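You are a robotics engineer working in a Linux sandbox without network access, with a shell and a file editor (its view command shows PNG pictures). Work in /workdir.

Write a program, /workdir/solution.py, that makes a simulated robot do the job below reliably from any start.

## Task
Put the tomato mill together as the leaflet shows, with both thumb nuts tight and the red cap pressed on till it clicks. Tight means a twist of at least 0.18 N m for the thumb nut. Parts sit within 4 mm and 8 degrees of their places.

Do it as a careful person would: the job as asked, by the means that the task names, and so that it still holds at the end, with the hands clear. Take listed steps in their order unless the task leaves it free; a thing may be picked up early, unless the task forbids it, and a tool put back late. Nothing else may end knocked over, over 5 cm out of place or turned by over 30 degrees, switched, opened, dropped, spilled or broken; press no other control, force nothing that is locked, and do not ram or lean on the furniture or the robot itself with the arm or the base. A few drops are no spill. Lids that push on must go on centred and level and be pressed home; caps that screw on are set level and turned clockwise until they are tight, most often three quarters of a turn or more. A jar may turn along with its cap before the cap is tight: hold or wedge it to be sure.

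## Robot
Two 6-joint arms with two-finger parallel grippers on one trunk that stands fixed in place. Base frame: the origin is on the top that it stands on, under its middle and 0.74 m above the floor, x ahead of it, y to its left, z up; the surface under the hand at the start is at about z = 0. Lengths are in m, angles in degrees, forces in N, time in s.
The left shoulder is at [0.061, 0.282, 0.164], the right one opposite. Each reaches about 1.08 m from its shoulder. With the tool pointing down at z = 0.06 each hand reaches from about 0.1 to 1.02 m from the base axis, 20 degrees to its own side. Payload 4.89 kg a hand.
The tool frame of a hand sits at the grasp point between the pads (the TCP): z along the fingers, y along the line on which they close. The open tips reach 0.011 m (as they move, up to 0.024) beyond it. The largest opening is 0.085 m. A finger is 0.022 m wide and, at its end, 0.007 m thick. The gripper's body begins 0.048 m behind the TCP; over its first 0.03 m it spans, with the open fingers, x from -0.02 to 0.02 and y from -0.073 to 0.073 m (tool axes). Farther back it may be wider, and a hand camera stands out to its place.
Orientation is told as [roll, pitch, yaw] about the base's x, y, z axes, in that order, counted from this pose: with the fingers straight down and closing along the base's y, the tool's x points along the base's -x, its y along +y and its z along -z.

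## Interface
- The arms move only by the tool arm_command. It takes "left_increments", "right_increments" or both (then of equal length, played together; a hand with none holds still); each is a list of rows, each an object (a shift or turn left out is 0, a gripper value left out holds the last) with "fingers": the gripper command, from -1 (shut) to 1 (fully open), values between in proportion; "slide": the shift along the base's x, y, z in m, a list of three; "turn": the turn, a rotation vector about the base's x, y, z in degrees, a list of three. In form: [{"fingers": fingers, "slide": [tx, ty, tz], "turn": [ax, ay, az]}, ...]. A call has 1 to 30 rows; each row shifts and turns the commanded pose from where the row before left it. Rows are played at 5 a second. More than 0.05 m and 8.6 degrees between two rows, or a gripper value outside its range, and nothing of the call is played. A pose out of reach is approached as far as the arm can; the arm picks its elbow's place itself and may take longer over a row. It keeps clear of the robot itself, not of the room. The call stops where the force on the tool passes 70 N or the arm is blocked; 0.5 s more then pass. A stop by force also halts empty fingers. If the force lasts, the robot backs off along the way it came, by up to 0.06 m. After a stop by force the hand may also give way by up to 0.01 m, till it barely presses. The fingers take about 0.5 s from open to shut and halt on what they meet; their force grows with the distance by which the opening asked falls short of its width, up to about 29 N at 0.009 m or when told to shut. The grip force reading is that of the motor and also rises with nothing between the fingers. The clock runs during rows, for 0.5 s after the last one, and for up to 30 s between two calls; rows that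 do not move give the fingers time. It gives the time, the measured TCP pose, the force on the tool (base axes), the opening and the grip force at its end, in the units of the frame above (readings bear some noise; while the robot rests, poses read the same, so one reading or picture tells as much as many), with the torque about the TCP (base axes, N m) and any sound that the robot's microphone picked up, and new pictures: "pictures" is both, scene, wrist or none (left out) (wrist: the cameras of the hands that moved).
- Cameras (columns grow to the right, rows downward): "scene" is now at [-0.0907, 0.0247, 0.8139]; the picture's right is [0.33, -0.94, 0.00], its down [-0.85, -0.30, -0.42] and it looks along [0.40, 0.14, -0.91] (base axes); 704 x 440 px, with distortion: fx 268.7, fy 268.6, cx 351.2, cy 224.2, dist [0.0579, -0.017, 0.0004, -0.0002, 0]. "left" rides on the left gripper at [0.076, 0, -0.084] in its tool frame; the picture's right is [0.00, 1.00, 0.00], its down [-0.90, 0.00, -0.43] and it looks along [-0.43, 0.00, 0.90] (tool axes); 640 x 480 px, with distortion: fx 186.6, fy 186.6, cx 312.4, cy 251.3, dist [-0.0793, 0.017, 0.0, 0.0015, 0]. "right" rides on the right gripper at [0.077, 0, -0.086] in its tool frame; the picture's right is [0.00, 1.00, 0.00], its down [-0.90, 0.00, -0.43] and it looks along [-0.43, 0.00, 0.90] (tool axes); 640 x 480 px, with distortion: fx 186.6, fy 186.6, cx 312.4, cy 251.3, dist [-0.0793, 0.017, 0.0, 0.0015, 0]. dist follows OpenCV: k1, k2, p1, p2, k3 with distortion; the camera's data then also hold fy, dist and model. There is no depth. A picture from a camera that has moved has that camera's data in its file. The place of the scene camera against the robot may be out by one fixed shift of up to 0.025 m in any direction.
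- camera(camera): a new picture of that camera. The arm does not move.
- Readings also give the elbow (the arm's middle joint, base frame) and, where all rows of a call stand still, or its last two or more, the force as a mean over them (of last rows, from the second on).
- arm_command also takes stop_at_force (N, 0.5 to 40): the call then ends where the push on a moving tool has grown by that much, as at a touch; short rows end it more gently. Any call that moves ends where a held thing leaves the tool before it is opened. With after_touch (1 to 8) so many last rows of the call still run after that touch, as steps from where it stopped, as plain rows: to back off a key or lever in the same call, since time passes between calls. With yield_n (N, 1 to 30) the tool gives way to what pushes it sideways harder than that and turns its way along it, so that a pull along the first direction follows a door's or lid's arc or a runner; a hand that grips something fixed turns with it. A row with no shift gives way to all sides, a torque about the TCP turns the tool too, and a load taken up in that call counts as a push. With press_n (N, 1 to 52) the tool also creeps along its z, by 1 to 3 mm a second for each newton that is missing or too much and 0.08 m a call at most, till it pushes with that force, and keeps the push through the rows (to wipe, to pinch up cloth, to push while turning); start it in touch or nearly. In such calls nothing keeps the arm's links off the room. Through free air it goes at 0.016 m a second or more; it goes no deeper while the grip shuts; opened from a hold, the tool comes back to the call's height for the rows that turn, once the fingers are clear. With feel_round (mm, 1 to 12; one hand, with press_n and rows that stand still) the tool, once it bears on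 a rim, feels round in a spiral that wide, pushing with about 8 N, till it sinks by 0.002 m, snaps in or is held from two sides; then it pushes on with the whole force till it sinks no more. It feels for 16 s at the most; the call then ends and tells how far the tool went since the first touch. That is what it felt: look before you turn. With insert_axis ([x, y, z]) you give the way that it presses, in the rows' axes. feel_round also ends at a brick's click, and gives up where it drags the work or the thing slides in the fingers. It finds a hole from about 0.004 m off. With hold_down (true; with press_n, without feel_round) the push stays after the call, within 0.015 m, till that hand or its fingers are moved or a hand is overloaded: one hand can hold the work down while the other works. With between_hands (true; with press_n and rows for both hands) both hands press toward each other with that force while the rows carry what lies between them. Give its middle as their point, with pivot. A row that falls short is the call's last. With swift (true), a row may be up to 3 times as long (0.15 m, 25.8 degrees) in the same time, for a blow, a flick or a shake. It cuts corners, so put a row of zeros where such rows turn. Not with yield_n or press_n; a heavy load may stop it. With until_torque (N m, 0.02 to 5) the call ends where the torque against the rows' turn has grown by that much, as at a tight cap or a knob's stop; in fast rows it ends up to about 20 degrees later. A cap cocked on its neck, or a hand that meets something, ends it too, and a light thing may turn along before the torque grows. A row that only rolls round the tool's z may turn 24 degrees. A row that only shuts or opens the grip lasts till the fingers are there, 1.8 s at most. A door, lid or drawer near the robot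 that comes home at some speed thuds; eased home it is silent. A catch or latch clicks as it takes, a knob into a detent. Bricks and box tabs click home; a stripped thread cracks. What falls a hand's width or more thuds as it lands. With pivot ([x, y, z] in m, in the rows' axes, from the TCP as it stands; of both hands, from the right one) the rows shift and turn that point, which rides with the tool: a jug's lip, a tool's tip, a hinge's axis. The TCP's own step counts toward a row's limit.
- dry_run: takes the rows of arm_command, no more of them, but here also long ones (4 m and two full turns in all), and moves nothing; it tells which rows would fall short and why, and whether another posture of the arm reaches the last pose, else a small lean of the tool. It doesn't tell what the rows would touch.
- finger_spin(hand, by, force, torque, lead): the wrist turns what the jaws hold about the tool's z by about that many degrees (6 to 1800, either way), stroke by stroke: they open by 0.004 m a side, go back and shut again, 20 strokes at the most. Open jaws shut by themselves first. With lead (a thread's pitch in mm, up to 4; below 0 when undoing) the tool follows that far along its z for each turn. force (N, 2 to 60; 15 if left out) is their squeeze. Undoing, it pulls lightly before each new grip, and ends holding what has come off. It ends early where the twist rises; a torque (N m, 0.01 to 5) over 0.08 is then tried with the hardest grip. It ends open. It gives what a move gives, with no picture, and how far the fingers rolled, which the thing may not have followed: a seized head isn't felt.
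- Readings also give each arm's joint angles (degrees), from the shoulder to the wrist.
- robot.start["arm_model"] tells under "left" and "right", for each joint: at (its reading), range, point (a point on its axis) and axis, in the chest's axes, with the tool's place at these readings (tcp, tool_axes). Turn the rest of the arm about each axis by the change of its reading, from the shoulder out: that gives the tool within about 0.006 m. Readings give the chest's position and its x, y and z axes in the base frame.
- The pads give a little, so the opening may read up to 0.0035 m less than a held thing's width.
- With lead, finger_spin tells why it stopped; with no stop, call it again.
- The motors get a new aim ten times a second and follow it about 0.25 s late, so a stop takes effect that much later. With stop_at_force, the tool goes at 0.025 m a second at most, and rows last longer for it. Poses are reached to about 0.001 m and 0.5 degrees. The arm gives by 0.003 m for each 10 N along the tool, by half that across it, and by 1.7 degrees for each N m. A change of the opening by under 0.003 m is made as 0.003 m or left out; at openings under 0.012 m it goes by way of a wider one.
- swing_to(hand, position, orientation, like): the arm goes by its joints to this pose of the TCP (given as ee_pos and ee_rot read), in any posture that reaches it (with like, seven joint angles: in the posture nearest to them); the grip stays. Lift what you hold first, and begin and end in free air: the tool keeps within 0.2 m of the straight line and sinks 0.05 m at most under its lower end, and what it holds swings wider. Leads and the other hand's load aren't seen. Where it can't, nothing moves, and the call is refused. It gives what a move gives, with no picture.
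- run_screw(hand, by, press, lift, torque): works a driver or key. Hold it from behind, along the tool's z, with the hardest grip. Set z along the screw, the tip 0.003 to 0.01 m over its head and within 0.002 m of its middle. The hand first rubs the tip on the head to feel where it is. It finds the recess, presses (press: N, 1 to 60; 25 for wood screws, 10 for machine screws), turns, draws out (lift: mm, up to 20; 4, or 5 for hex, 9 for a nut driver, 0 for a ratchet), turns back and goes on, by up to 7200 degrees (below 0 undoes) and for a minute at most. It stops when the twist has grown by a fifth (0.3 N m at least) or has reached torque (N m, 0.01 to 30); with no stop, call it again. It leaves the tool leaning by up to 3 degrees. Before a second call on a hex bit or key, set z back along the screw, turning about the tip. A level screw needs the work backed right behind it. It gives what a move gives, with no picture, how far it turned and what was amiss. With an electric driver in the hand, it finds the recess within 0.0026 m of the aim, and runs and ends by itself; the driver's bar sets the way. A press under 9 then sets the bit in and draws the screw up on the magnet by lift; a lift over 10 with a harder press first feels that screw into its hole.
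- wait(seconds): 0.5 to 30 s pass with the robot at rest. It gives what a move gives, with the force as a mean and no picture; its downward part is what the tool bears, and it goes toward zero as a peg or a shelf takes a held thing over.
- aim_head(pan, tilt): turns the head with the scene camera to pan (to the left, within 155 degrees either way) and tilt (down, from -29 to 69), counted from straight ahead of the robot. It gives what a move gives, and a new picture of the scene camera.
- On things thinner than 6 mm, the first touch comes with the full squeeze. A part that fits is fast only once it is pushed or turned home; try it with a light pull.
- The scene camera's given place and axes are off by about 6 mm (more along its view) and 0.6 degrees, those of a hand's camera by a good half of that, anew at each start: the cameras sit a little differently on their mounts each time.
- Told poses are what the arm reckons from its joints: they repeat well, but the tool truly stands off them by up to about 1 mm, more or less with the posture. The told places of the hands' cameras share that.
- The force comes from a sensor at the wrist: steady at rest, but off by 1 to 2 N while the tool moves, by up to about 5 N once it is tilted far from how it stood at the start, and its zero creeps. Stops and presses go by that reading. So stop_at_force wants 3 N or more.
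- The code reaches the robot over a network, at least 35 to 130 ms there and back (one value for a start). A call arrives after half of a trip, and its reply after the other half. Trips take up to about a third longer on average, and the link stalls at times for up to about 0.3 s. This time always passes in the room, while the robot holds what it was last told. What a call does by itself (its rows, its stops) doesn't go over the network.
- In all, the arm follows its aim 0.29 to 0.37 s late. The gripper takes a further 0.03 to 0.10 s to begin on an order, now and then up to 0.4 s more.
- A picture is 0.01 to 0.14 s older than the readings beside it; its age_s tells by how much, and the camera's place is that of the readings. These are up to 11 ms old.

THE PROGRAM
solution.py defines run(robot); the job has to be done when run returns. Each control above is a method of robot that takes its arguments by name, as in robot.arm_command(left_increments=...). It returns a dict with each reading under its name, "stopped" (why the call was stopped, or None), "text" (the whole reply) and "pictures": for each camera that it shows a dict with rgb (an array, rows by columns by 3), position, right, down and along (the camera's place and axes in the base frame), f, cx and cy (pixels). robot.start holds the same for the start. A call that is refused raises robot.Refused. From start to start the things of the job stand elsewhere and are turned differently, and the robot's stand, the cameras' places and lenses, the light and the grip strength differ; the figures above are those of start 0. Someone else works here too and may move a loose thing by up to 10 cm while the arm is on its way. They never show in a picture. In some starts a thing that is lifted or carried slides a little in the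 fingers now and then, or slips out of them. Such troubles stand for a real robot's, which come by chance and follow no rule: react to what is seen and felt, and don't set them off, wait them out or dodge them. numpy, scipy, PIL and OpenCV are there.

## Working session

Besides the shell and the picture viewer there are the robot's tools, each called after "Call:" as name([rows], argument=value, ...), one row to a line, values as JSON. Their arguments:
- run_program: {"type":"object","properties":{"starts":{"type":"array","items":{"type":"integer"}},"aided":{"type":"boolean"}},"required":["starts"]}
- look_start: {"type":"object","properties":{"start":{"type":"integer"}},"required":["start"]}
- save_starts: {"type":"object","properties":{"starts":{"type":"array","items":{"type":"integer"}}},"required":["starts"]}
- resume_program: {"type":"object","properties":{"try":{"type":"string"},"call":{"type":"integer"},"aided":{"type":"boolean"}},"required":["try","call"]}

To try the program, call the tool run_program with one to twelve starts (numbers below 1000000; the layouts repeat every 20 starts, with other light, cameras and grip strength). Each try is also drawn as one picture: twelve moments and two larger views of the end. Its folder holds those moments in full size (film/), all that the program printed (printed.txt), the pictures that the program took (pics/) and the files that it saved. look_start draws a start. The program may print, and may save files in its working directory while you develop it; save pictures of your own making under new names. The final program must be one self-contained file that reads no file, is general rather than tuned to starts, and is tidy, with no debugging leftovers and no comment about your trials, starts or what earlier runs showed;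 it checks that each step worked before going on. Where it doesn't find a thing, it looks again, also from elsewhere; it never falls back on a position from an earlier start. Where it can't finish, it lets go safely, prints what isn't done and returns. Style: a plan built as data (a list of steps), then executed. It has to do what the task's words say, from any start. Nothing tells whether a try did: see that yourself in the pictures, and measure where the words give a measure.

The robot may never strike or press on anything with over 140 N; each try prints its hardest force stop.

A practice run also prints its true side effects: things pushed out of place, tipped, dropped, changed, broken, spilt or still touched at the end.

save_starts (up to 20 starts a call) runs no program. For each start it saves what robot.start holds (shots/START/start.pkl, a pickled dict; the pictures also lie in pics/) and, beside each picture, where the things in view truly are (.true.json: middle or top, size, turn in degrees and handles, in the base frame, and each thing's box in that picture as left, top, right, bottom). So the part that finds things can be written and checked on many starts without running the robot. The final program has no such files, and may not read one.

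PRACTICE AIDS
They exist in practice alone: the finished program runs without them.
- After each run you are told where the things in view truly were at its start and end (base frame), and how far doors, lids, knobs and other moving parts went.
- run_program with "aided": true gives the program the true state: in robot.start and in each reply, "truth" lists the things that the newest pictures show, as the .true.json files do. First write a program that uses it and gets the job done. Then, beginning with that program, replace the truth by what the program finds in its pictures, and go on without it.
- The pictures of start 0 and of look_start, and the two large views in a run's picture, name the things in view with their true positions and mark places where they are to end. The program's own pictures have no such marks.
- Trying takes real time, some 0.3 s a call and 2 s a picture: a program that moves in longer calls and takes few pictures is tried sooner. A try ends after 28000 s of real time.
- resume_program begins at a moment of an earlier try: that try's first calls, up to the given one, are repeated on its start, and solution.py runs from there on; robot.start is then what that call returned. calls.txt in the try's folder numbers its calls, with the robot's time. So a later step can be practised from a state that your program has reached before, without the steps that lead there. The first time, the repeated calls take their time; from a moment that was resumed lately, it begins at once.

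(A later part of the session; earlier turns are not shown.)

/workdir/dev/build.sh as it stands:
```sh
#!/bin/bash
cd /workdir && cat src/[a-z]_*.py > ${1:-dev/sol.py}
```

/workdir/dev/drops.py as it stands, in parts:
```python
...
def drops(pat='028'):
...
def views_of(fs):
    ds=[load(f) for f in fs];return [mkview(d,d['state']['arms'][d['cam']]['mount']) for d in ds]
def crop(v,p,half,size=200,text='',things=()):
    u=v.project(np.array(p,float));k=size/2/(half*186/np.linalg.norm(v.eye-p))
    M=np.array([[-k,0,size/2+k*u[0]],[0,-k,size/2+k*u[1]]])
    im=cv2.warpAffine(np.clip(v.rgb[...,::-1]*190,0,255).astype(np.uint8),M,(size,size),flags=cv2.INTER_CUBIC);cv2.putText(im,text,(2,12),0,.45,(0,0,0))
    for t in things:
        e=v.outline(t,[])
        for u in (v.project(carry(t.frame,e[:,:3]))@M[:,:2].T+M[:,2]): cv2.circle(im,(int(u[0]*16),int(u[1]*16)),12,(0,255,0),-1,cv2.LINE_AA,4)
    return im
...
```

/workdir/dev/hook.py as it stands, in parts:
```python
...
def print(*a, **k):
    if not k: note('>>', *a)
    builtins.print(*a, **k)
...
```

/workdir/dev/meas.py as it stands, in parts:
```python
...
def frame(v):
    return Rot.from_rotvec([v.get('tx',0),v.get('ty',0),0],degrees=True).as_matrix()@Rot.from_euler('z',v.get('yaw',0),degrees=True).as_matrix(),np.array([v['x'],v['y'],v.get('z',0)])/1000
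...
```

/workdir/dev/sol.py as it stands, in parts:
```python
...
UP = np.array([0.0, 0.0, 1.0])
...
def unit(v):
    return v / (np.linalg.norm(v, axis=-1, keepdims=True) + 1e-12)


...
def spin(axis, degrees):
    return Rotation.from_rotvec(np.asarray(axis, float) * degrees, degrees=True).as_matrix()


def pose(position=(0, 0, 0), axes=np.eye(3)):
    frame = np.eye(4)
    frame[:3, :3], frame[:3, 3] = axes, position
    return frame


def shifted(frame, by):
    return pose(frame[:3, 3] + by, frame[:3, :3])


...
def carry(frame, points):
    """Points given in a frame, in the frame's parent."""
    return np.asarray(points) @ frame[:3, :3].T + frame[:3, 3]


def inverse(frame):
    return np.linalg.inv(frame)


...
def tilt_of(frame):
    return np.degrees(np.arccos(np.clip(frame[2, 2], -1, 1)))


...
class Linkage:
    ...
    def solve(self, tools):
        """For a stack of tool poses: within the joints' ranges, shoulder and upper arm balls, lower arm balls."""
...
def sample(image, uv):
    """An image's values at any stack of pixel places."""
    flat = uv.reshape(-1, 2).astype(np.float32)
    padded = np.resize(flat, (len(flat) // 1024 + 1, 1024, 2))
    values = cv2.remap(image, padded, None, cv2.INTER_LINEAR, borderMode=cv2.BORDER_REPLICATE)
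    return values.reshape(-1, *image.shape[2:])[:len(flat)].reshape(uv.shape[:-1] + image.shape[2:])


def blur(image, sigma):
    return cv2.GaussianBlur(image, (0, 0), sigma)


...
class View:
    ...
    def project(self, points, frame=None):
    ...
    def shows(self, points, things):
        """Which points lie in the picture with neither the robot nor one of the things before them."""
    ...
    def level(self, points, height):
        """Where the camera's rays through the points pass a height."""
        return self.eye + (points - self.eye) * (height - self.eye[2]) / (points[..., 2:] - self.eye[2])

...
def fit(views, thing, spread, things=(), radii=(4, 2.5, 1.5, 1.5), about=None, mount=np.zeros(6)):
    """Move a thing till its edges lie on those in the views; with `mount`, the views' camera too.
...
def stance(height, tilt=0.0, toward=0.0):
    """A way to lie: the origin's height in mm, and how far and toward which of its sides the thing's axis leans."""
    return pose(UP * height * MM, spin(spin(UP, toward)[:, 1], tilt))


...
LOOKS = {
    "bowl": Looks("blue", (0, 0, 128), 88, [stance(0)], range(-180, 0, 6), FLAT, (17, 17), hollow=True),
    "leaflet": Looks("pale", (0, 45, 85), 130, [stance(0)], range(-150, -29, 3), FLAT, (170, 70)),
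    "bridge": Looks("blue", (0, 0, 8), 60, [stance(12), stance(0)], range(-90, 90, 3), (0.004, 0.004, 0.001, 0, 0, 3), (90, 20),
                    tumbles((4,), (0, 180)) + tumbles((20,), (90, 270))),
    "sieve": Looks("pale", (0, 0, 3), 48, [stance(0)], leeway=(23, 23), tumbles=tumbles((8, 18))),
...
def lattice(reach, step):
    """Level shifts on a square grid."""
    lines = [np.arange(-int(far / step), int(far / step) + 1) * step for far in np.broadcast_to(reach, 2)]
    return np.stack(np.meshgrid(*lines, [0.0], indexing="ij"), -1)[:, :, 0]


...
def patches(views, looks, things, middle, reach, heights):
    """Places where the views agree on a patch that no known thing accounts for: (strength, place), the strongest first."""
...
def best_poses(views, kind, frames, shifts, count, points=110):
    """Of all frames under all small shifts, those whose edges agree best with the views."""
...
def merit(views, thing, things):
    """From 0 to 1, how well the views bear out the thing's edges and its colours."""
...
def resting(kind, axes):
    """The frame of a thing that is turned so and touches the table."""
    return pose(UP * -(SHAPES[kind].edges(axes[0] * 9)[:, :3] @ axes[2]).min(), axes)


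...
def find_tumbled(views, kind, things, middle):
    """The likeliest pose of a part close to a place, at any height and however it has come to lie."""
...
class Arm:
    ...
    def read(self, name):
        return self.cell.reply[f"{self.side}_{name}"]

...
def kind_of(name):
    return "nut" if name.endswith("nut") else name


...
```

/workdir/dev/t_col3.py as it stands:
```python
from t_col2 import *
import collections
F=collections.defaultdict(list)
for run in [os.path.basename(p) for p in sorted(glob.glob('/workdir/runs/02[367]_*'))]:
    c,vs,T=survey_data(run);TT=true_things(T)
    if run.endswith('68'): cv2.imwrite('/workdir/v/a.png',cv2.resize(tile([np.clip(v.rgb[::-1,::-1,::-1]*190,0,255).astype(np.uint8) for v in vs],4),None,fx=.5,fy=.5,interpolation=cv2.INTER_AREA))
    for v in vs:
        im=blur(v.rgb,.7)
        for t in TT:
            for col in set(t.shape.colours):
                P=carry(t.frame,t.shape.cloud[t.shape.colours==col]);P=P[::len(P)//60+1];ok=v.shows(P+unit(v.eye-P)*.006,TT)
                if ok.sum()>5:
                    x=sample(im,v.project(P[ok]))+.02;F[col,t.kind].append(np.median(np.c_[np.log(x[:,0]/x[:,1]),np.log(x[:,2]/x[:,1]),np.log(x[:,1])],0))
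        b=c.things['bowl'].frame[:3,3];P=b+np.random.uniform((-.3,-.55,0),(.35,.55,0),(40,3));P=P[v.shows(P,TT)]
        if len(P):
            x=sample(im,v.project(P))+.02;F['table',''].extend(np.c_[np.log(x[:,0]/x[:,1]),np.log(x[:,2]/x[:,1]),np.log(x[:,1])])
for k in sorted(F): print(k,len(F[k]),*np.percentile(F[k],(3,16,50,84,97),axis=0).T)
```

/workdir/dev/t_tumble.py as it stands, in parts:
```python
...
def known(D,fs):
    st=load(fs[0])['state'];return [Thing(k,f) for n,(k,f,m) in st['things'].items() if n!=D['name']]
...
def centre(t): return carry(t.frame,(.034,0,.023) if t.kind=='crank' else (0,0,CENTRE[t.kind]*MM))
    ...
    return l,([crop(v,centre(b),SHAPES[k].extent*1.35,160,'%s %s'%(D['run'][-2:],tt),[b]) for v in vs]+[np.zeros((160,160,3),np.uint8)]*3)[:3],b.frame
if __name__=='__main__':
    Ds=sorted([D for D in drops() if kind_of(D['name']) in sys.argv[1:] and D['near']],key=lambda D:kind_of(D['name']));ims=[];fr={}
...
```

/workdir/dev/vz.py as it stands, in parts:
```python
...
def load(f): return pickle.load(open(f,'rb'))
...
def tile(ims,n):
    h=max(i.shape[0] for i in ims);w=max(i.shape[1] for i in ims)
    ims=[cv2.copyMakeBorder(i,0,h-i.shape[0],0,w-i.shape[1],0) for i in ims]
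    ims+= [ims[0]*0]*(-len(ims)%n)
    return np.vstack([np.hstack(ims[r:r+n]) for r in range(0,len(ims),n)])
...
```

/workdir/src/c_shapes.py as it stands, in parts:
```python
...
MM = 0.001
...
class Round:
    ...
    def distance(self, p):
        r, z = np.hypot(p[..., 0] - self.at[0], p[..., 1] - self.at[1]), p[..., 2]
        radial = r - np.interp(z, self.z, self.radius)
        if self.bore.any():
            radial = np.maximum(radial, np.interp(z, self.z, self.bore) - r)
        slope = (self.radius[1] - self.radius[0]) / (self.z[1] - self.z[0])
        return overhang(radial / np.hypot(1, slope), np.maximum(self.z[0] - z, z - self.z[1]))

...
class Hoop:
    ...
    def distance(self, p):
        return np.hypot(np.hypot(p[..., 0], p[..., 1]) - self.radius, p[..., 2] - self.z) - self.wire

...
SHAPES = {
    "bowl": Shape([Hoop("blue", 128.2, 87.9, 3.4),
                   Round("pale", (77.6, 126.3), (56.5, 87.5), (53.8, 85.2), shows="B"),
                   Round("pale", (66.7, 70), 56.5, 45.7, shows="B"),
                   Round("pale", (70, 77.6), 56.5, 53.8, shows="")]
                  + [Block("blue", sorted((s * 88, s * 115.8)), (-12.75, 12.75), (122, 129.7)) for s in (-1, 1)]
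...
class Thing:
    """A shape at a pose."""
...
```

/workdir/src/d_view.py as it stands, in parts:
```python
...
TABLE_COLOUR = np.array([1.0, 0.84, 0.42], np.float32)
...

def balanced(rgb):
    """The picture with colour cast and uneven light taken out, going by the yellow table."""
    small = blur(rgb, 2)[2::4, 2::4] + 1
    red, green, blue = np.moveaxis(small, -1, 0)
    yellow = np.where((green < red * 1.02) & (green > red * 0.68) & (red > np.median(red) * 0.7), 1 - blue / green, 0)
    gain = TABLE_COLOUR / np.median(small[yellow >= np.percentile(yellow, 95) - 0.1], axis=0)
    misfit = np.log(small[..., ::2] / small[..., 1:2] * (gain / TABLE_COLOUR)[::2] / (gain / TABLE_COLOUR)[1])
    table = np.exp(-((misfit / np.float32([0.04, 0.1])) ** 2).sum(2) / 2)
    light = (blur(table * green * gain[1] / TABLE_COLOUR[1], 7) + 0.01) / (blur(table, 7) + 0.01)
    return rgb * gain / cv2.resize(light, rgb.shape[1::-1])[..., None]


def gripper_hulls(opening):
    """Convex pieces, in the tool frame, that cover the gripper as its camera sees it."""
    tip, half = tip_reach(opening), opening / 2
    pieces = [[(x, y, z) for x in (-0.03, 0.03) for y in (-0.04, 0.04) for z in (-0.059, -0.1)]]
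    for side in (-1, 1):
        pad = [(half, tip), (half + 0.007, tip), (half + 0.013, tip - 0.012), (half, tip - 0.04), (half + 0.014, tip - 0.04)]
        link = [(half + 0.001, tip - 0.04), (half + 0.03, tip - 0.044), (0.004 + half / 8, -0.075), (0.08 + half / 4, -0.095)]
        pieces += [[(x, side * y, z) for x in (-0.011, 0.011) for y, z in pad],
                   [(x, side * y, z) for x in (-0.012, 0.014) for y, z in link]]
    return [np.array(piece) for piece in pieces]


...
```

```bash
cd /workdir/dev; cat > t_tb2.py <<'E'
from t_tumble import *
ims=[]
for D in drops():
    if (D['run'][-2:],D['name'][-3:],D['t'].get('tilt',0)) in [('86','cap',85),('88','cap',87),('81','nut',50),('81','nut',0),('80','nut',172),('85','ing',96)]:
        k=kind_of(D['name']);vs=views_of(D['near']);things=known(D,D['near']);c=np.array(D['t']['centre'])
        F=sorted(find_tumbled(vs,k,things,c),key=lambda f:-f.merit);b=F[0]
        n=[f for f in F if f.frame[:3,2]@b.frame[:3,2]<.85][0]
        ims+=[crop(v,c,.022,230,'%s %.0f m%.2f'%(D['run'][-2:],tilt_of(x.frame),x.merit),[x]) for x in(b,n) for v in vs]
cv2.imwrite('/workdir/v/a.png',tile(ims,6))
E
python3 t_tb2.py
```

```text
(no output)
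```

View /workdir/v/a.png

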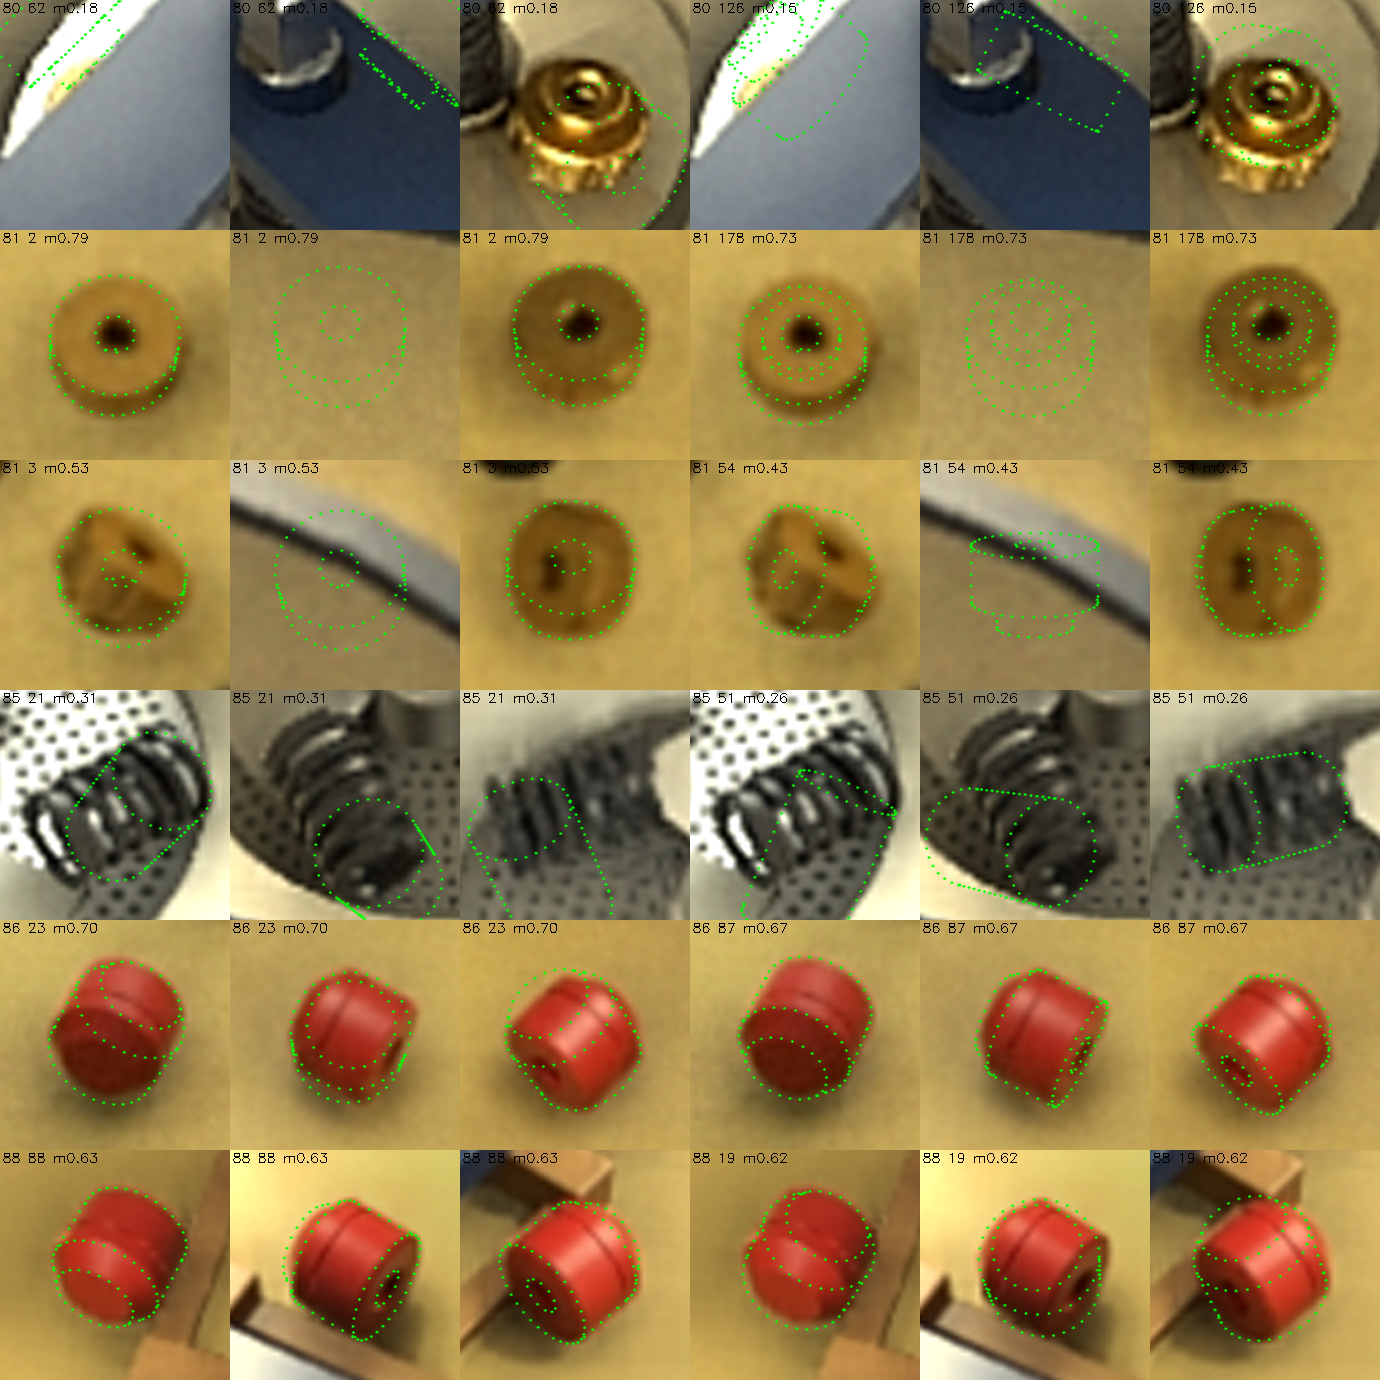

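```bash
cd /workdir/dev; cat > t_rend.py <<'E'
from drops import *
from multiprocessing import Pool
from t_tumble import known,centre
class Window:
    def __init__(self, view, place, radius, things):
        along = unit(place - view.eye)
        across = unit(np.cross(along, (0.01, 0, 1)))
        grid = lattice(1, 1 / 20)
        points = place + (grid[..., :1] * across + grid[..., 1:2] * np.cross(along, across)) * radius
        self.rays, self.radius = unit(points - view.eye), radius
        self.starts = points - self.rays * radius
        self.shown = view.shows(self.starts.reshape(-1, 3), things).reshape(grid.shape[:2]) & (np.linalg.norm(grid, axis=-1) <= 1)
        self.colours = np.sqrt(np.abs(sample(view.rgb, view.project(points))))
        self.ground = np.dstack([np.ones(grid.shape[:2]), grid[..., :2]])
        self.softness = np.linalg.norm(place - view.eye) / view.lens[0] * PSF / (radius / 20)
        self.table=view.level(points,0)
    def misfit(self, thing, show=False):
        local = inverse(thing.frame)
        points, rays = carry(local, self.starts), self.rays @ thing.frame[:3, :3]
        for _ in range(16):
            apart = thing.shape.distance(points)
            points = points + rays * np.minimum(apart, self.radius)[..., None]
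        hit = (apart < 0.0003)[..., None]
        normal = unit(np.stack([thing.shape.distance(points + step) - thing.shape.distance(points - step) for step in np.eye(3) * 0.0004], -1))
        lit = np.clip(thing.shape.distance(points + normal * 0.006) / 0.006, 0.0, 1)[..., None]
        shade = np.exp(-np.maximum(thing.shape.distance(carry(local,self.table)),0) / 0.006)[..., None]
        shading = np.dstack([hit, normal, normal * np.roll(normal, 1, -1), normal[..., :2] ** 2]) * lit
        terms = blur(np.dstack([shading * hit, hit, self.ground * ~hit, shade*~hit]), self.softness)[self.shown]
        Y=self.colours[self.shown]
        weights = np.linalg.solve(terms.T @ terms + 0.3 * np.eye(terms.shape[1]), terms.T @ Y)
        res=(terms @ weights - Y)
        if show:
            im=np.zeros_like(self.colours);im[self.shown]=terms@weights;return np.hstack([self.colours*self.shown[...,None],im])
        res=res@MIX
        return np.log(np.sqrt((res**2).sum(1)+1e-4).mean())
PSF=float(os.environ.get('PSF',.8))
W=float(os.environ.get('W',1))
MIX=np.eye(3)-(1-W)/3
def cands(views, kind, things, middle):
    looks = LOOKS[kind]
    patch, leeway = np.multiply(looks.patch, MM), np.multiply(looks.leeway, MM)
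    turns = range(0, 360, looks.yaws.step if len(looks.yaws) > 1 else 20)
    found = []
    _, place = patches(views, looks, things, middle, looks.radius * MM + 0.03, np.arange(0.004, 0.2, 0.004))[0]
    ws=[Window(v,place,SHAPES[kind].extent*1.25,things) for v in views];ws=[w for w in ws if w.shown[10:31,10:31].mean()>.5]
    shifts = lattice(.006, .001).reshape(-1, 3)
    for lie in looks.stances + [resting(kind, stance(0, *tumble)[:3, :3]) for tumble in looks.tumbles]:
        above = place[2] - carry(lie, patch)[2]
        frames = [pose(UP * above * (above > 0.012), spin(UP, yaw)) @ lie for yaw in (turns if tilt_of(lie) % 180 else looks.yaws)]
        frames = [shifted(frame, (place - carry(frame, patch)) * (1, 1, 0)) for frame in frames]
        found+=[Thing(kind,f) for f in best_poses(views, kind, frames, shifts, 99)]
    sc=lambda t:np.mean([w.misfit(t) for w in ws])
    for t in found: t.s=sc(t)
    found.sort(key=lambda t:t.s);out=[]
    for t in found[:10]+[t for t in found[10:] if tilt_of(t.frame)%180<1]:
        u=fit(views,t,(0.003, 0.003, 0.0005 if above<.012 else .003, 3, 3, 8),things,about=pose(t.middle))[0];u.s=sc(u);out+=[t,u]
    return sorted(out,key=lambda t:t.s),ws
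def one(D):
    k=kind_of(D['name']);vs=views_of(D['near']);things=known(D,D['near']);t=D['t'];t0=time.time()
    F,ws=cands(vs,k,things,np.array(t['centre']));tt=t.get('tilt',0)
    if k in('spring','bridge'): tt=min(tt,180-tt)
    b=F[0];e=np.linalg.norm(centre(b)-t['centre'])*1000;dt=abs(tilt_of(b.frame)-tt)
    dot=lambda f:abs(f.frame[:3,2]@b.frame[:3,2]) if k=='spring' else f.frame[:3,2]@b.frame[:3,2]
    rest=[f for f in F if dot(f)<.85][:1]
    l='%s %-6s z%3d tilt %3d | %s s%.2f m%.2f tilt %3.0f e%.1f'%(D['run'][-2:],k,t['centre'][2]*1000,tt,'!!' if e>4 or dt>12 else '  ',b.s,merit(vs,b,things),tilt_of(b.frame),e)+''.join(' | next +%.2f tilt %3.0f'%(f.s-b.s,tilt_of(f.frame)) for f in rest)+' v%d %.0fs'%(len(ws),time.time()-t0)
    ims=[cv2.resize(np.clip(w.misfit(b,True)[...,::-1]**2*190,0,255).astype(np.uint8),(164,82)) for w in ws]
    return l,(ims+[np.zeros((82,164,3),np.uint8)]*3)[:3]
if __name__=='__main__':
    Ds=sorted([D for D in drops() if kind_of(D['name']) in sys.argv[1:] and D['near']],key=lambda D:kind_of(D['name']));ims=[]
    with Pool(2) as p:
        for r in p.imap(one,Ds): print(r[0],flush=True);ims+=r[1]
    cv2.imwrite('/workdir/v/a.png',tile(ims,9))
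E
python3 t_rend.py nut cap spring
```

```text
80 cap    z  9 tilt 180 |    s-3.35 m0.84 tilt 178 e0.8 | next +0.52 tilt   7 v3 2s
81 cap    z  9 tilt 180 |    s-3.17 m0.73 tilt 178 e1.1 | next +0.33 tilt   5 v3 2s
83 cap    z  9 tilt 180 |    s-3.21 m0.82 tilt 178 e1.5 | next +0.47 tilt  10 v3 2s
86 cap    z 11 tilt  85 |    s-3.02 m0.64 tilt  86 e0.9 | next +0.12 tilt  94 v3 2s
87 cap    z  9 tilt 180 | !! s-3.08 m0.80 tilt  20 e26.5 | next +0.05 tilt  51 v1 1s
88 cap    z 11 tilt  87 |    s-2.60 m0.57 tilt  89 e0.6 | next +0.04 tilt  94 v3 2s
89 cap    z  9 tilt 180 |    s-2.71 m0.76 tilt 177 e1.1 | next +0.25 tilt  11 v3 2s
80 nut    z  8 tilt   0 |    s-2.95 m0.67 tilt   1 e0.4 | next +0.63 tilt 180 v3 2s
80 nut    z 97 tilt 172 | !! s-2.01 m0.34 tilt  50 e9.8 | next +0.04 tilt  67 v3 2s
81 nut    z  8 tilt   0 |    s-3.20 m0.68 tilt   2 e1.1 | next +0.28 tilt 160 v2 2s
81 nut    z 10 tilt  50 |    s-2.99 m0.63 tilt  50 e1.4 | next +0.10 tilt 132 v2 2s
85 nut    z  8 tilt   0 |    s-2.69 m0.64 tilt   1 e0.8 | next +0.38 tilt 180 v3 2s
85 nut    z 11 tilt 164 |    s-2.24 m0.49 tilt 164 e0.9 | next +0.15 tilt  25 v3 2s
86 nut    z 12 tilt  90 |    s-3.04 m0.51 tilt  89 e0.6 | next +0.17 tilt  92 v3 2s
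86 nut    z 10 tilt  50 |    s-3.20 m0.53 tilt  51 e1.2 | next +0.28 tilt  20 v3 2s
87 nut    z  8 tilt   0 |    s-2.94 m0.70 tilt   2 e0.6 | next +0.65 tilt 174 v3 2s
87 nut    z  8 tilt   0 |    s-2.68 m0.71 tilt   1 e1.1 | next +0.20 tilt 164 v2 2s
88 nut    z  8 tilt 180 |    s-2.72 m0.62 tilt 178 e0.5 | next +0.18 tilt  24 v3 2s
89 nut    z  8 tilt 180 |    s-2.49 m0.54 tilt 178 e0.7 | next +0.24 tilt  90 v3 2s
89 nut    z  8 tilt   0 |    s-2.92 m0.66 tilt   1 e1.5 | next +0.31 tilt 164 v3 3s
79 spring z 11 tilt  90 |    s-2.40 m0.55 tilt  92 e0.8 | next +0.56 tilt   2 v3 1s
81 spring z 11 tilt  90 |    s-2.18 m0.61 tilt  87 e1.9 | next +0.23 tilt  20 v2 2s
83 spring z 11 tilt  90 |    s-2.50 m0.70 tilt  89 e0.4 | next +0.70 tilt   1 v3 2s
85 spring z 85 tilt  84 | !! s-1.68 m0.08 tilt  91 e11.6 | next +0.01 tilt  51 v3 2s
87 spring z 16 tilt   0 |    s-2.32 m0.82 tilt   1 e1.1 v3 1s
88 spring z 11 tilt  90 |    s-2.72 m0.70 tilt  90 e1.3 | next +0.92 tilt   3 v3 2s
89 spring z 11 tilt  90 |    s-2.57 m0.63 tilt  89 e0.9 | next +0.71 tilt   1 v3 2s
```

View /workdir/v/a.png

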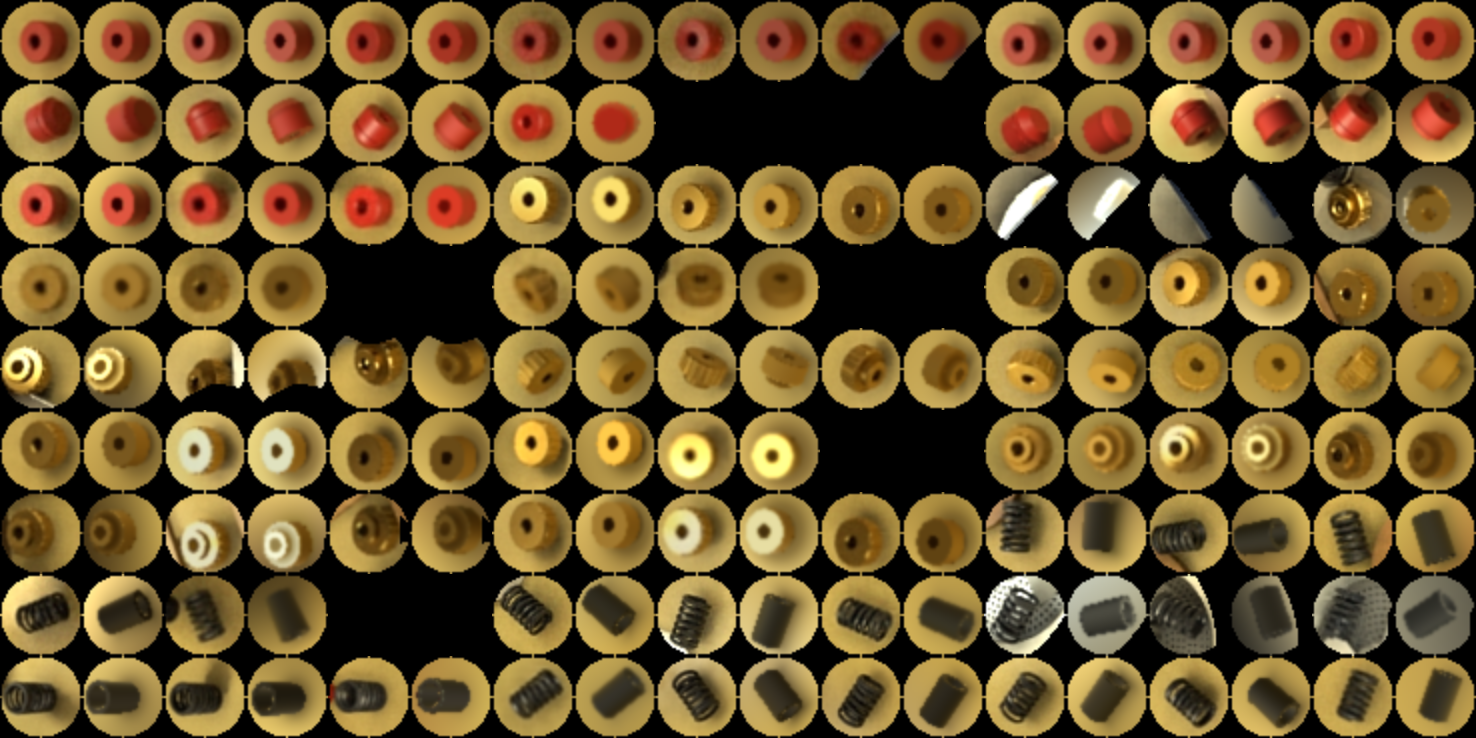

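```bash
cd /workdir/dev; python3 t_tumble.py crank paddle bridge sieve; cat > t_far.py <<'E'
from drops import *
from multiprocessing import Pool
from t_tumble import known
def one(D):
    k=kind_of(D['name']);vs=views_of(D['far']);things=known(D,D['far']);t=D['t'];t0=time.time();L=LOOKS[k]
    b=[x for x in things if x.kind=='bowl'][0].frame[:3,3]
    P=sorted(patches(vs,L,things,b+(.02,0,0),(.4,.65),(.012,.028))+patches(vs,L,things,b,.12,np.arange(.08,.17,.012)),key=lambda p:-p[0])
    c=np.array(t['centre']);tol={'crank':.05,'bridge':.1,'paddle':.05}.get(k,.025)
    r=[i for i,p in enumerate(P) if np.linalg.norm(p[1]-c)<tol]
    return '%s %-6s z%3d t%3d d%3.0f %s'%(D['run'][-2:],k,c[2]*1000,t.get('tilt',0),np.linalg.norm((c-D['place'])[:2])*1000,'rank %d s%.2f e%.0f next %.2f'%(r[0],P[r[0]][0],np.linalg.norm(P[r[0]][1]-c)*1000,max([p[0] for i,p in enumerate(P) if i not in r]+[0])) if r else 'MISS %.2f'%(P[0][0] if P else 0))+' %.0fs'%(time.time()-t0),r[:1]==[0]
if __name__=='__main__':
    Ds=sorted([D for D in drops('02[68]') if D['far']],key=lambda D:kind_of(D['name']))
    with Pool(2) as p:
        R=p.map(one,Ds)
    print(sum(r[1] for r in R),len(R))
    for r in R:
        if not r[1] or len(sys.argv)>1: print(r[0])
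    print(' '.join(r[0].split()[1][:3]+r[0].split('rank 0 s')[1][1:4]+'/'+r[0].split('next ')[1][1:4] for r in R if r[1]))
E
python3 t_far.py
```

```text
79 bridge z  4 tilt   0 | !! m0.68 (0.0) tilt   7 e7.5 11s
83 bridge z 13 tilt  58 | !! m0.49 (0.0) tilt  11 e24.5 | next m0.35 tilt  21 11s
85 bridge z  8 tilt  17 |    m0.80 (0.0) tilt  16 e0.7 | next m0.74 tilt  22 6s
87 bridge z134 tilt   0 | !! m0.21 (0.0) tilt  22 e50.3 10s
89 bridge z 73 tilt  37 | !! m0.17 (0.0) tilt   2 e72.1 9s
80 crank  z 13 tilt  87 |    m0.60 (0.0) tilt  87 e1.0 | next m0.25 tilt 118 3s
81 crank  z 13 tilt  87 |    m0.55 (0.0) tilt  87 e1.2 | next m0.27 tilt 118 3s
83 crank  z 13 tilt  87 |    m0.60 (0.0) tilt  86 e1.2 | next m0.21 tilt   2 3s
86 crank  z 23 tilt   0 |    m0.64 (0.0) tilt   0 e1.6 | next m0.15 tilt  83 2s
87 crank  z 13 tilt  87 |    m0.58 (0.0) tilt  87 e0.8 | next m0.21 tilt   1 3s
88 crank  z 21 tilt  87 | !! m0.41 (0.0) tilt 113 e5.7 | next m0.14 tilt  89 2s
89 crank  z 12 tilt  89 |    m0.53 (0.0) tilt  88 e1.3 | next m0.14 tilt 115 3s
79 paddle z 25 tilt 120 |    m0.40 (0.0) tilt 120 e3.7 | next m0.13 tilt 120 8s toward 156 z 49
81 paddle z 45 tilt  12 |    m0.64 (0.0) tilt  12 e1.8 | next m0.16 tilt 120 8s toward 145 z -0
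83 paddle z 44 tilt  15 |    m0.59 (0.0) tilt  14 e1.0 | next m0.12 tilt 121 7s toward 116 z 0
84 paddle z121 tilt   7 | !! m0.28 (0.0) tilt  19 e122.6 | next m0.25 tilt 119 9s toward 90 z 183
85 paddle z121 tilt   7 | !! m0.22 (0.0) tilt 120 e58.3 | next m0.22 tilt  19 8s toward -121 z 192
87 paddle z 44 tilt  14 |    m0.62 (0.0) tilt  14 e0.7 | next m0.25 tilt  20 7s toward 117 z 0
89 paddle z 44 tilt  14 |    m0.50 (0.0) tilt  14 e1.0 | next m0.48 tilt 118 11s toward 117 z -0
79 sieve  z 10 tilt   0 |    m0.81 (0.0) tilt   1 e0.9 1s
81 sieve  z 10 tilt   0 |    m0.76 (0.0) tilt   1 e1.5 1s
83 sieve  z 10 tilt   0 |    m0.80 (0.0) tilt   1 e1.2 1s
89 sieve  z 10 tilt   0 |    m0.80 (0.0) tilt   1 e1.4 1s
100 113
60 bridge z134 t  0 d 17 rank 1 s0.06 e91 next 0.06 0s
58 nut    z 85 t 90 d 89 rank 4 s0.11 e5 next 0.23 0s
59 nut    z 92 t172 d 16 rank 2 s0.09 e1 next 0.11 0s
60 nut    z  8 t  0 d  1 rank 2 s0.06 e13 next 0.07 1s
60 nut    z  8 t  0 d 26 rank 1 s0.08 e11 next 0.21 0s
80 nut    z 97 t172 d 30 rank 3 s0.07 e7 next 0.12 1s
61 paddle z127 t 81 d 94 MISS 0.09 0s
63 paddle z 27 t119 d177 rank 3 s0.09 e32 next 0.17 0s
84 paddle z121 t  7 d 26 MISS 0.12 0s
85 paddle z121 t  7 d 25 MISS 0.11 0s
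63 sieve  z 70 t165 d 46 rank 1 s0.17 e16 next 0.17 0s
63 spring z 85 t124 d 16 rank 1 s0.10 e7 next 0.13 0s
85 spring z 85 t 96 d 40 rank 5 s0.06 e5 next 0.11 0s
bri.07/.06 bri.13/.02 bri.14/.00 bri.05/.05 bri.07/.03 bri.16/.02 bri.17/.00 bri.15/.05 bri.09/.00 bri.11/.00 bri.05/.04 bri.07/.01 cap.35/.06 cap.36/.02 cap.35/.00 cap.23/.00 cap.35/.09 cap.22/.00 cap.26/.05 cap.23/.00 cap.32/.07 cap.34/.00 cap.36/.00 cap.35/.01 cap.22/.03 cap.34/.00 cap.31/.00 cap.32/.04 cap.30/.01 cap.32/.00 cra.31/.14 cra.34/.08 cra.35/.06 cra.25/.10 cra.27/.07 cra.38/.05 cra.26/.06 cra.29/.07 cra.17/.09 cra.16/.05 cra.07/.05 cra.32/.07 cra.35/.08 cra.27/.05 cra.30/.10 cra.21/.05 cra.29/.06 cra.32/.05 cra.29/.17 nut.21/.09 nut.15/.14 nut.28/.06 nut.37/.13 nut.14/.14 nut.15/.10 nut.14/.11 nut.40/.12 nut.11/.09 nut.13/.11 nut.16/.06 nut.18/.09 nut.19/.11 nut.10/.08 nut.12/.09 nut.13/.08 nut.11/.09 nut.17/.11 nut.29/.23 nut.20/.10 nut.25/.12 nut.31/.19 nut.33/.11 nut.17/.11 nut.25/.09 nut.32/.08 nut.15/.09 nut.25/.10 nut.28/.09 nut.23/.07 nut.27/.10 pad.29/.08 pad.22/.10 pad.29/.10 pad.32/.08 pad.39/.11 pad.30/.10 pad.17/.09 sie.43/.12 sie.18/.12 sie.43/.08 sie.42/.12 spr.30/.12 spr.24/.10 spr.12/.12 spr.28/.09 spr.18/.08 spr.31/.05 spr.33/.11 spr.30/.09 spr.35/.10
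```

View /workdir/v/a.png

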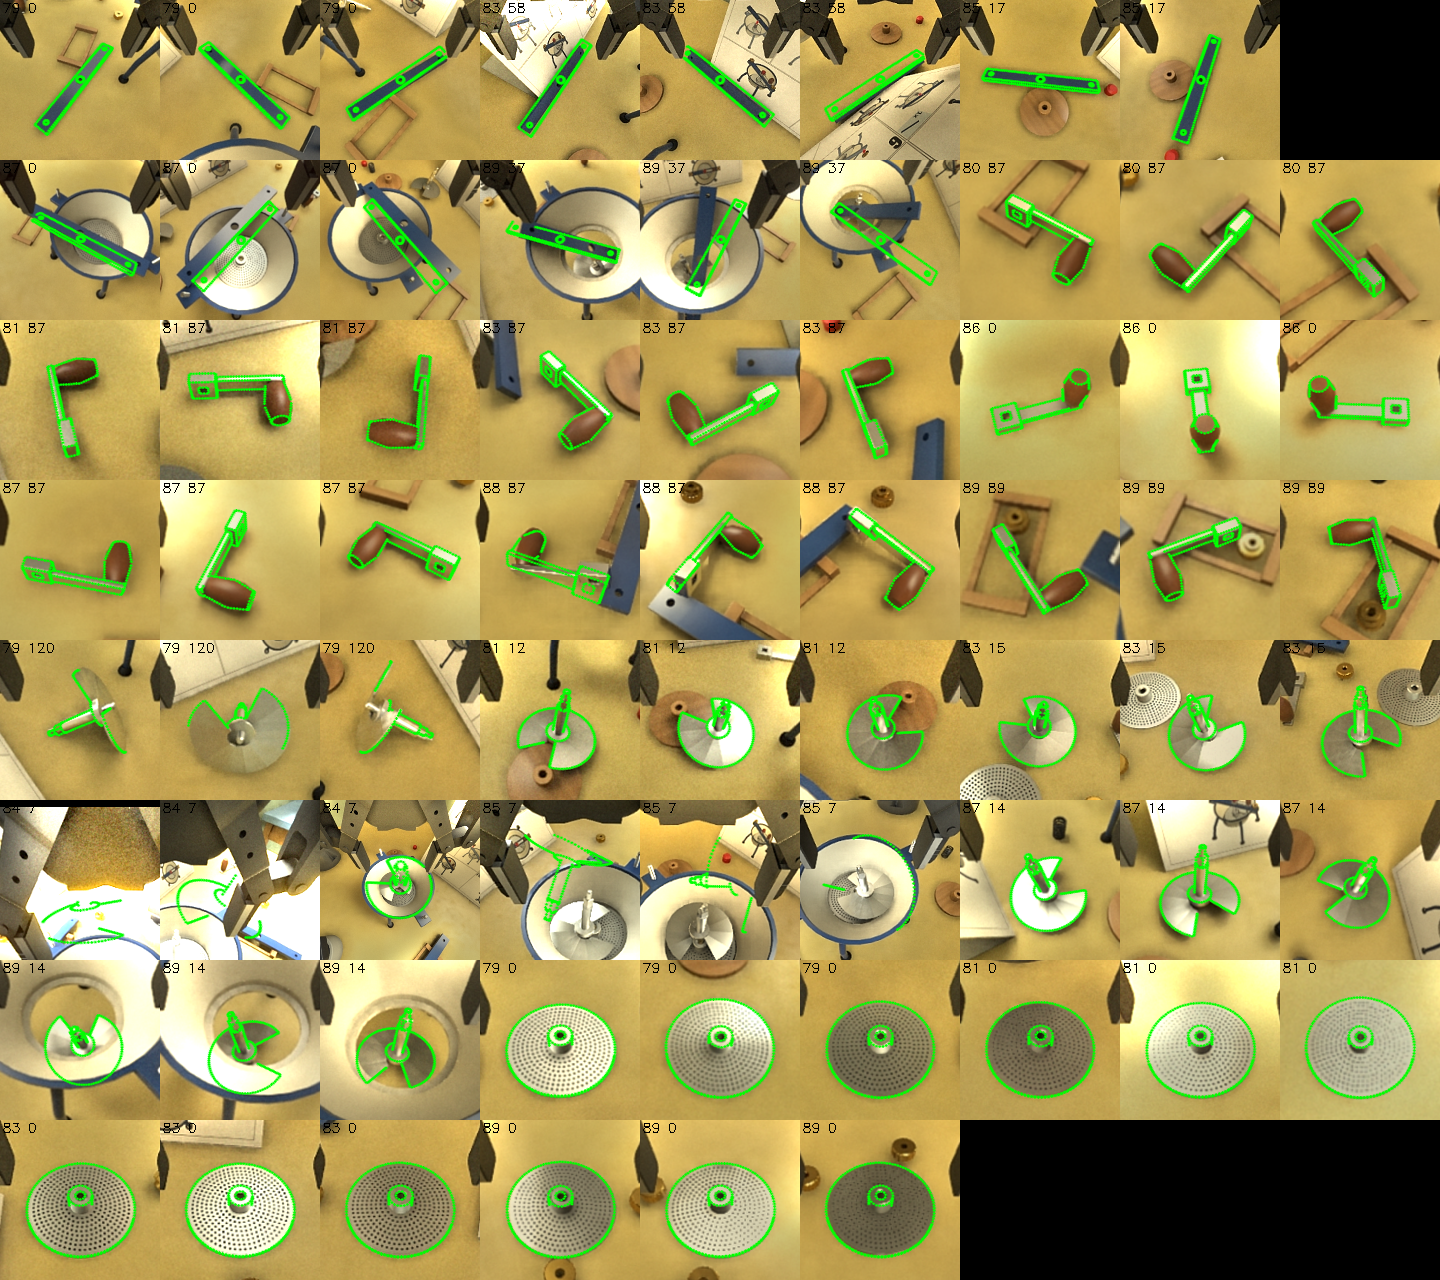

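```bash
cd /workdir; python3 - <<'E'
p='src/d_view.py';s=open(p).read()
old=s[s.index('def balanced'):s.index('def gripper_hulls')]
new='''def balanced(rgb):
    """The picture with colour cast and uneven light taken out, going by the yellow table."""
    small = blur(rgb, 2)[2::4, 2::4] + 1
    red, green, blue = np.moveaxis(small, -1, 0)
    yellow = np.where((green < red * 1.02) & (green > red * 0.68) & (red > np.median(red) * 0.7), 1 - blue / green, 0)
    cast = np.median(small[yellow >= np.percentile(yellow, 95) - 0.1], axis=0)
    red, green, blue = np.moveaxis(small / cast, -1, 0)
    table = np.exp(-(np.log(red / green) / 0.05) ** 2 - (np.log(blue / green) / 0.12) ** 2) * np.clip(green * 5 - 1.5, 0, 1)
    light = (blur(table * green, 7) + 0.03) / (blur(table, 7) + 0.03)
    return rgb * TABLE_COLOUR / cast / cv2.resize(light, rgb.shape[1::-1])[..., None]


'''
s=s.replace(old,new);open(p,'w').write(s)
E
cd dev; ./build.sh; cat > t_bal.py <<'E'
from drops import *
R=[]
for f in sorted(glob.glob('/workdir/runs/02[78]_*/s0*.pkl'))[::2]:
    rgb=load(f)['pic']['rgb'].astype(np.float32);b=balanced(rgb)
    R.append((np.percentile(b[...,1],90),f))
R.sort();print(np.percentile([r[0] for r in R],(0,1,10,50,90,99,100))*100)
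ims=[]
for _,f in R[:2]+R[-6:]:
    rgb=load(f)['pic']['rgb'];b=balanced(rgb.astype(np.float32));print(f[-22:],end=' ')
    ims.append(cv2.resize(np.vstack([rgb,np.clip(b*190,0,255).astype(np.uint8)])[...,::-1],None,fx=.5,fy=.5,interpolation=cv2.INTER_AREA))
cv2.imwrite('/workdir/v/a.png',tile(ims,4))
E
python3 t_bal.py
```

```text
[ 85.2  86.   87.   95.8 126.7 177.2 235.3]
/027_start73/s0255.pkl /028_start85/s0170.pkl /028_start86/s0026.pkl /028_start88/s0145.pkl /028_start86/s0013.pkl /028_start88/s0032.pkl /028_start84/s0078.pkl /028_start84/s0032.pkl 
```

View /workdir/v/a.png

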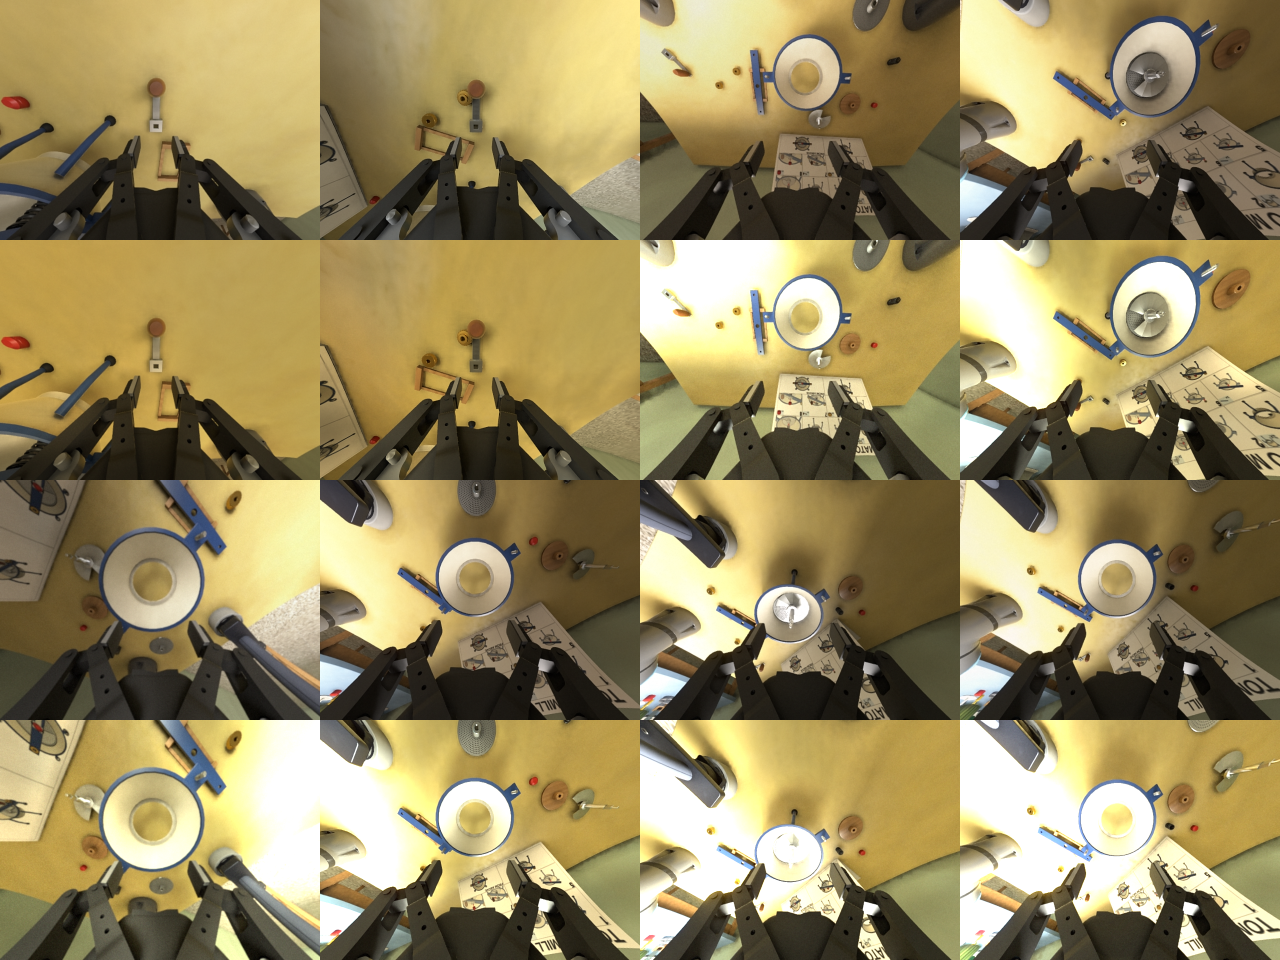

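```bash
cd /workdir; python3 - <<'E'
p='src/d_view.py';s=open(p).read()
s=s.replace("np.exp(-(np.log(red / green) / 0.05) ** 2 - (np.log(blue / green) / 0.12) ** 2) * np.clip(green * 5 - 1.5, 0, 1)","np.exp(-((red / green - 0.98) / 0.08) ** 2 - ((blue / green - 1.1) / 0.22) ** 2) * np.clip(green * 5 - 1.5, 0, 1)")
open(p,'w').write(s)
E
cd dev; ./build.sh; python3 t_bal.py; python3 t_col3.py | sed 's/np.str_//'; python3 t_bal.py > /dev/null
```

```text
[ 85.2  85.9  87.3  92.9 112.5 150.1 185.5]
/027_start73/s0255.pkl /028_start88/s0186.pkl /027_start75/s0334.pkl /027_start75/s0228.pkl /027_start75/s0116.pkl /027_start75/s0076.pkl /028_start84/s0078.pkl /028_start84/s0032.pkl (('black'), 'bowl') 115 [-0.01  0.03  0.08  0.12  0.14] [-0.46 -0.39 -0.27 -0.13 -0.05] [-1.41 -1.28 -1.07 -0.97 -0.84]
(('black'), 'spring') 297 [0.09 0.12 0.15 0.17 0.19] [-0.62 -0.56 -0.45 -0.34 -0.29] [-1.66 -1.44 -1.24 -1.05 -0.8 ]
(('blue'), 'bowl') 428 [-0.21 -0.17 -0.13 -0.08 -0.02] [-0.01  0.08  0.14  0.19  0.22] [-0.92 -0.88 -0.83 -0.73 -0.57]
(('blue'), 'bridge') 356 [-0.26 -0.2  -0.11 -0.03  0.03] [-0.05  0.02  0.12  0.21  0.27] [-1.37 -1.03 -0.85 -0.7  -0.47]
(('brass'), 'nut') 600 [0.01 0.1  0.25 0.29 0.32] [-1.06 -0.98 -0.89 -0.61 -0.22] [-0.9  -0.67 -0.41 -0.08  0.09]
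(('pale'), 'bowl') 419 [0.05 0.07 0.09 0.1  0.11] [-0.37 -0.34 -0.31 -0.28 -0.25] [-0.19 -0.11 -0.05  0.03  0.1 ]
(('pale'), 'crank') 270 [0.01 0.05 0.09 0.13 0.17] [-0.53 -0.39 -0.29 -0.22 -0.17] [-0.75 -0.59 -0.37 -0.08  0.11]
(('pale'), 'leaflet') 340 [0.07 0.08 0.1  0.11 0.13] [-0.37 -0.33 -0.3  -0.27 -0.24] [-0.24 -0.16 -0.05  0.05  0.1 ]
(('pale'), 'paddle') 355 [0.04 0.07 0.09 0.12 0.14] [-0.56 -0.5  -0.35 -0.26 -0.2 ] [-0.55 -0.37 -0.26 -0.1   0.05]
(('pale'), 'sieve') 324 [0.04 0.05 0.07 0.08 0.09] [-0.32 -0.29 -0.26 -0.22 -0.19] [-0.65 -0.53 -0.43 -0.27 -0.02]
(('red'), 'cap') 304 [0.57 0.97 1.07 1.15 1.24] [-0.65 -0.59 -0.49 -0.42 -0.32] [-1.32 -1.22 -1.13 -1.   -0.68]
('table', '') 8013 [0.02 0.13 0.17 0.19 0.21] [-0.78 -0.73 -0.66 -0.57 -0.43] [-0.4  -0.21 -0.15 -0.1   0.04]
(('wood'), 'bridge holder') 334 [0.14 0.21 0.26 0.29 0.31] [-0.64 -0.6  -0.52 -0.4  -0.26] [-0.77 -0.58 -0.51 -0.39 -0.21]
(('wood'), 'crank') 261 [0.26 0.34 0.41 0.46 0.49] [-0.83 -0.75 -0.64 -0.54 -0.37] [-1.3  -1.12 -0.94 -0.79 -0.55]
(('wood'), 'paddle holder') 366 [0.28 0.31 0.33 0.35 0.36] [-0.7  -0.68 -0.63 -0.58 -0.51] [-0.68 -0.57 -0.48 -0.44 -0.4 ]
```

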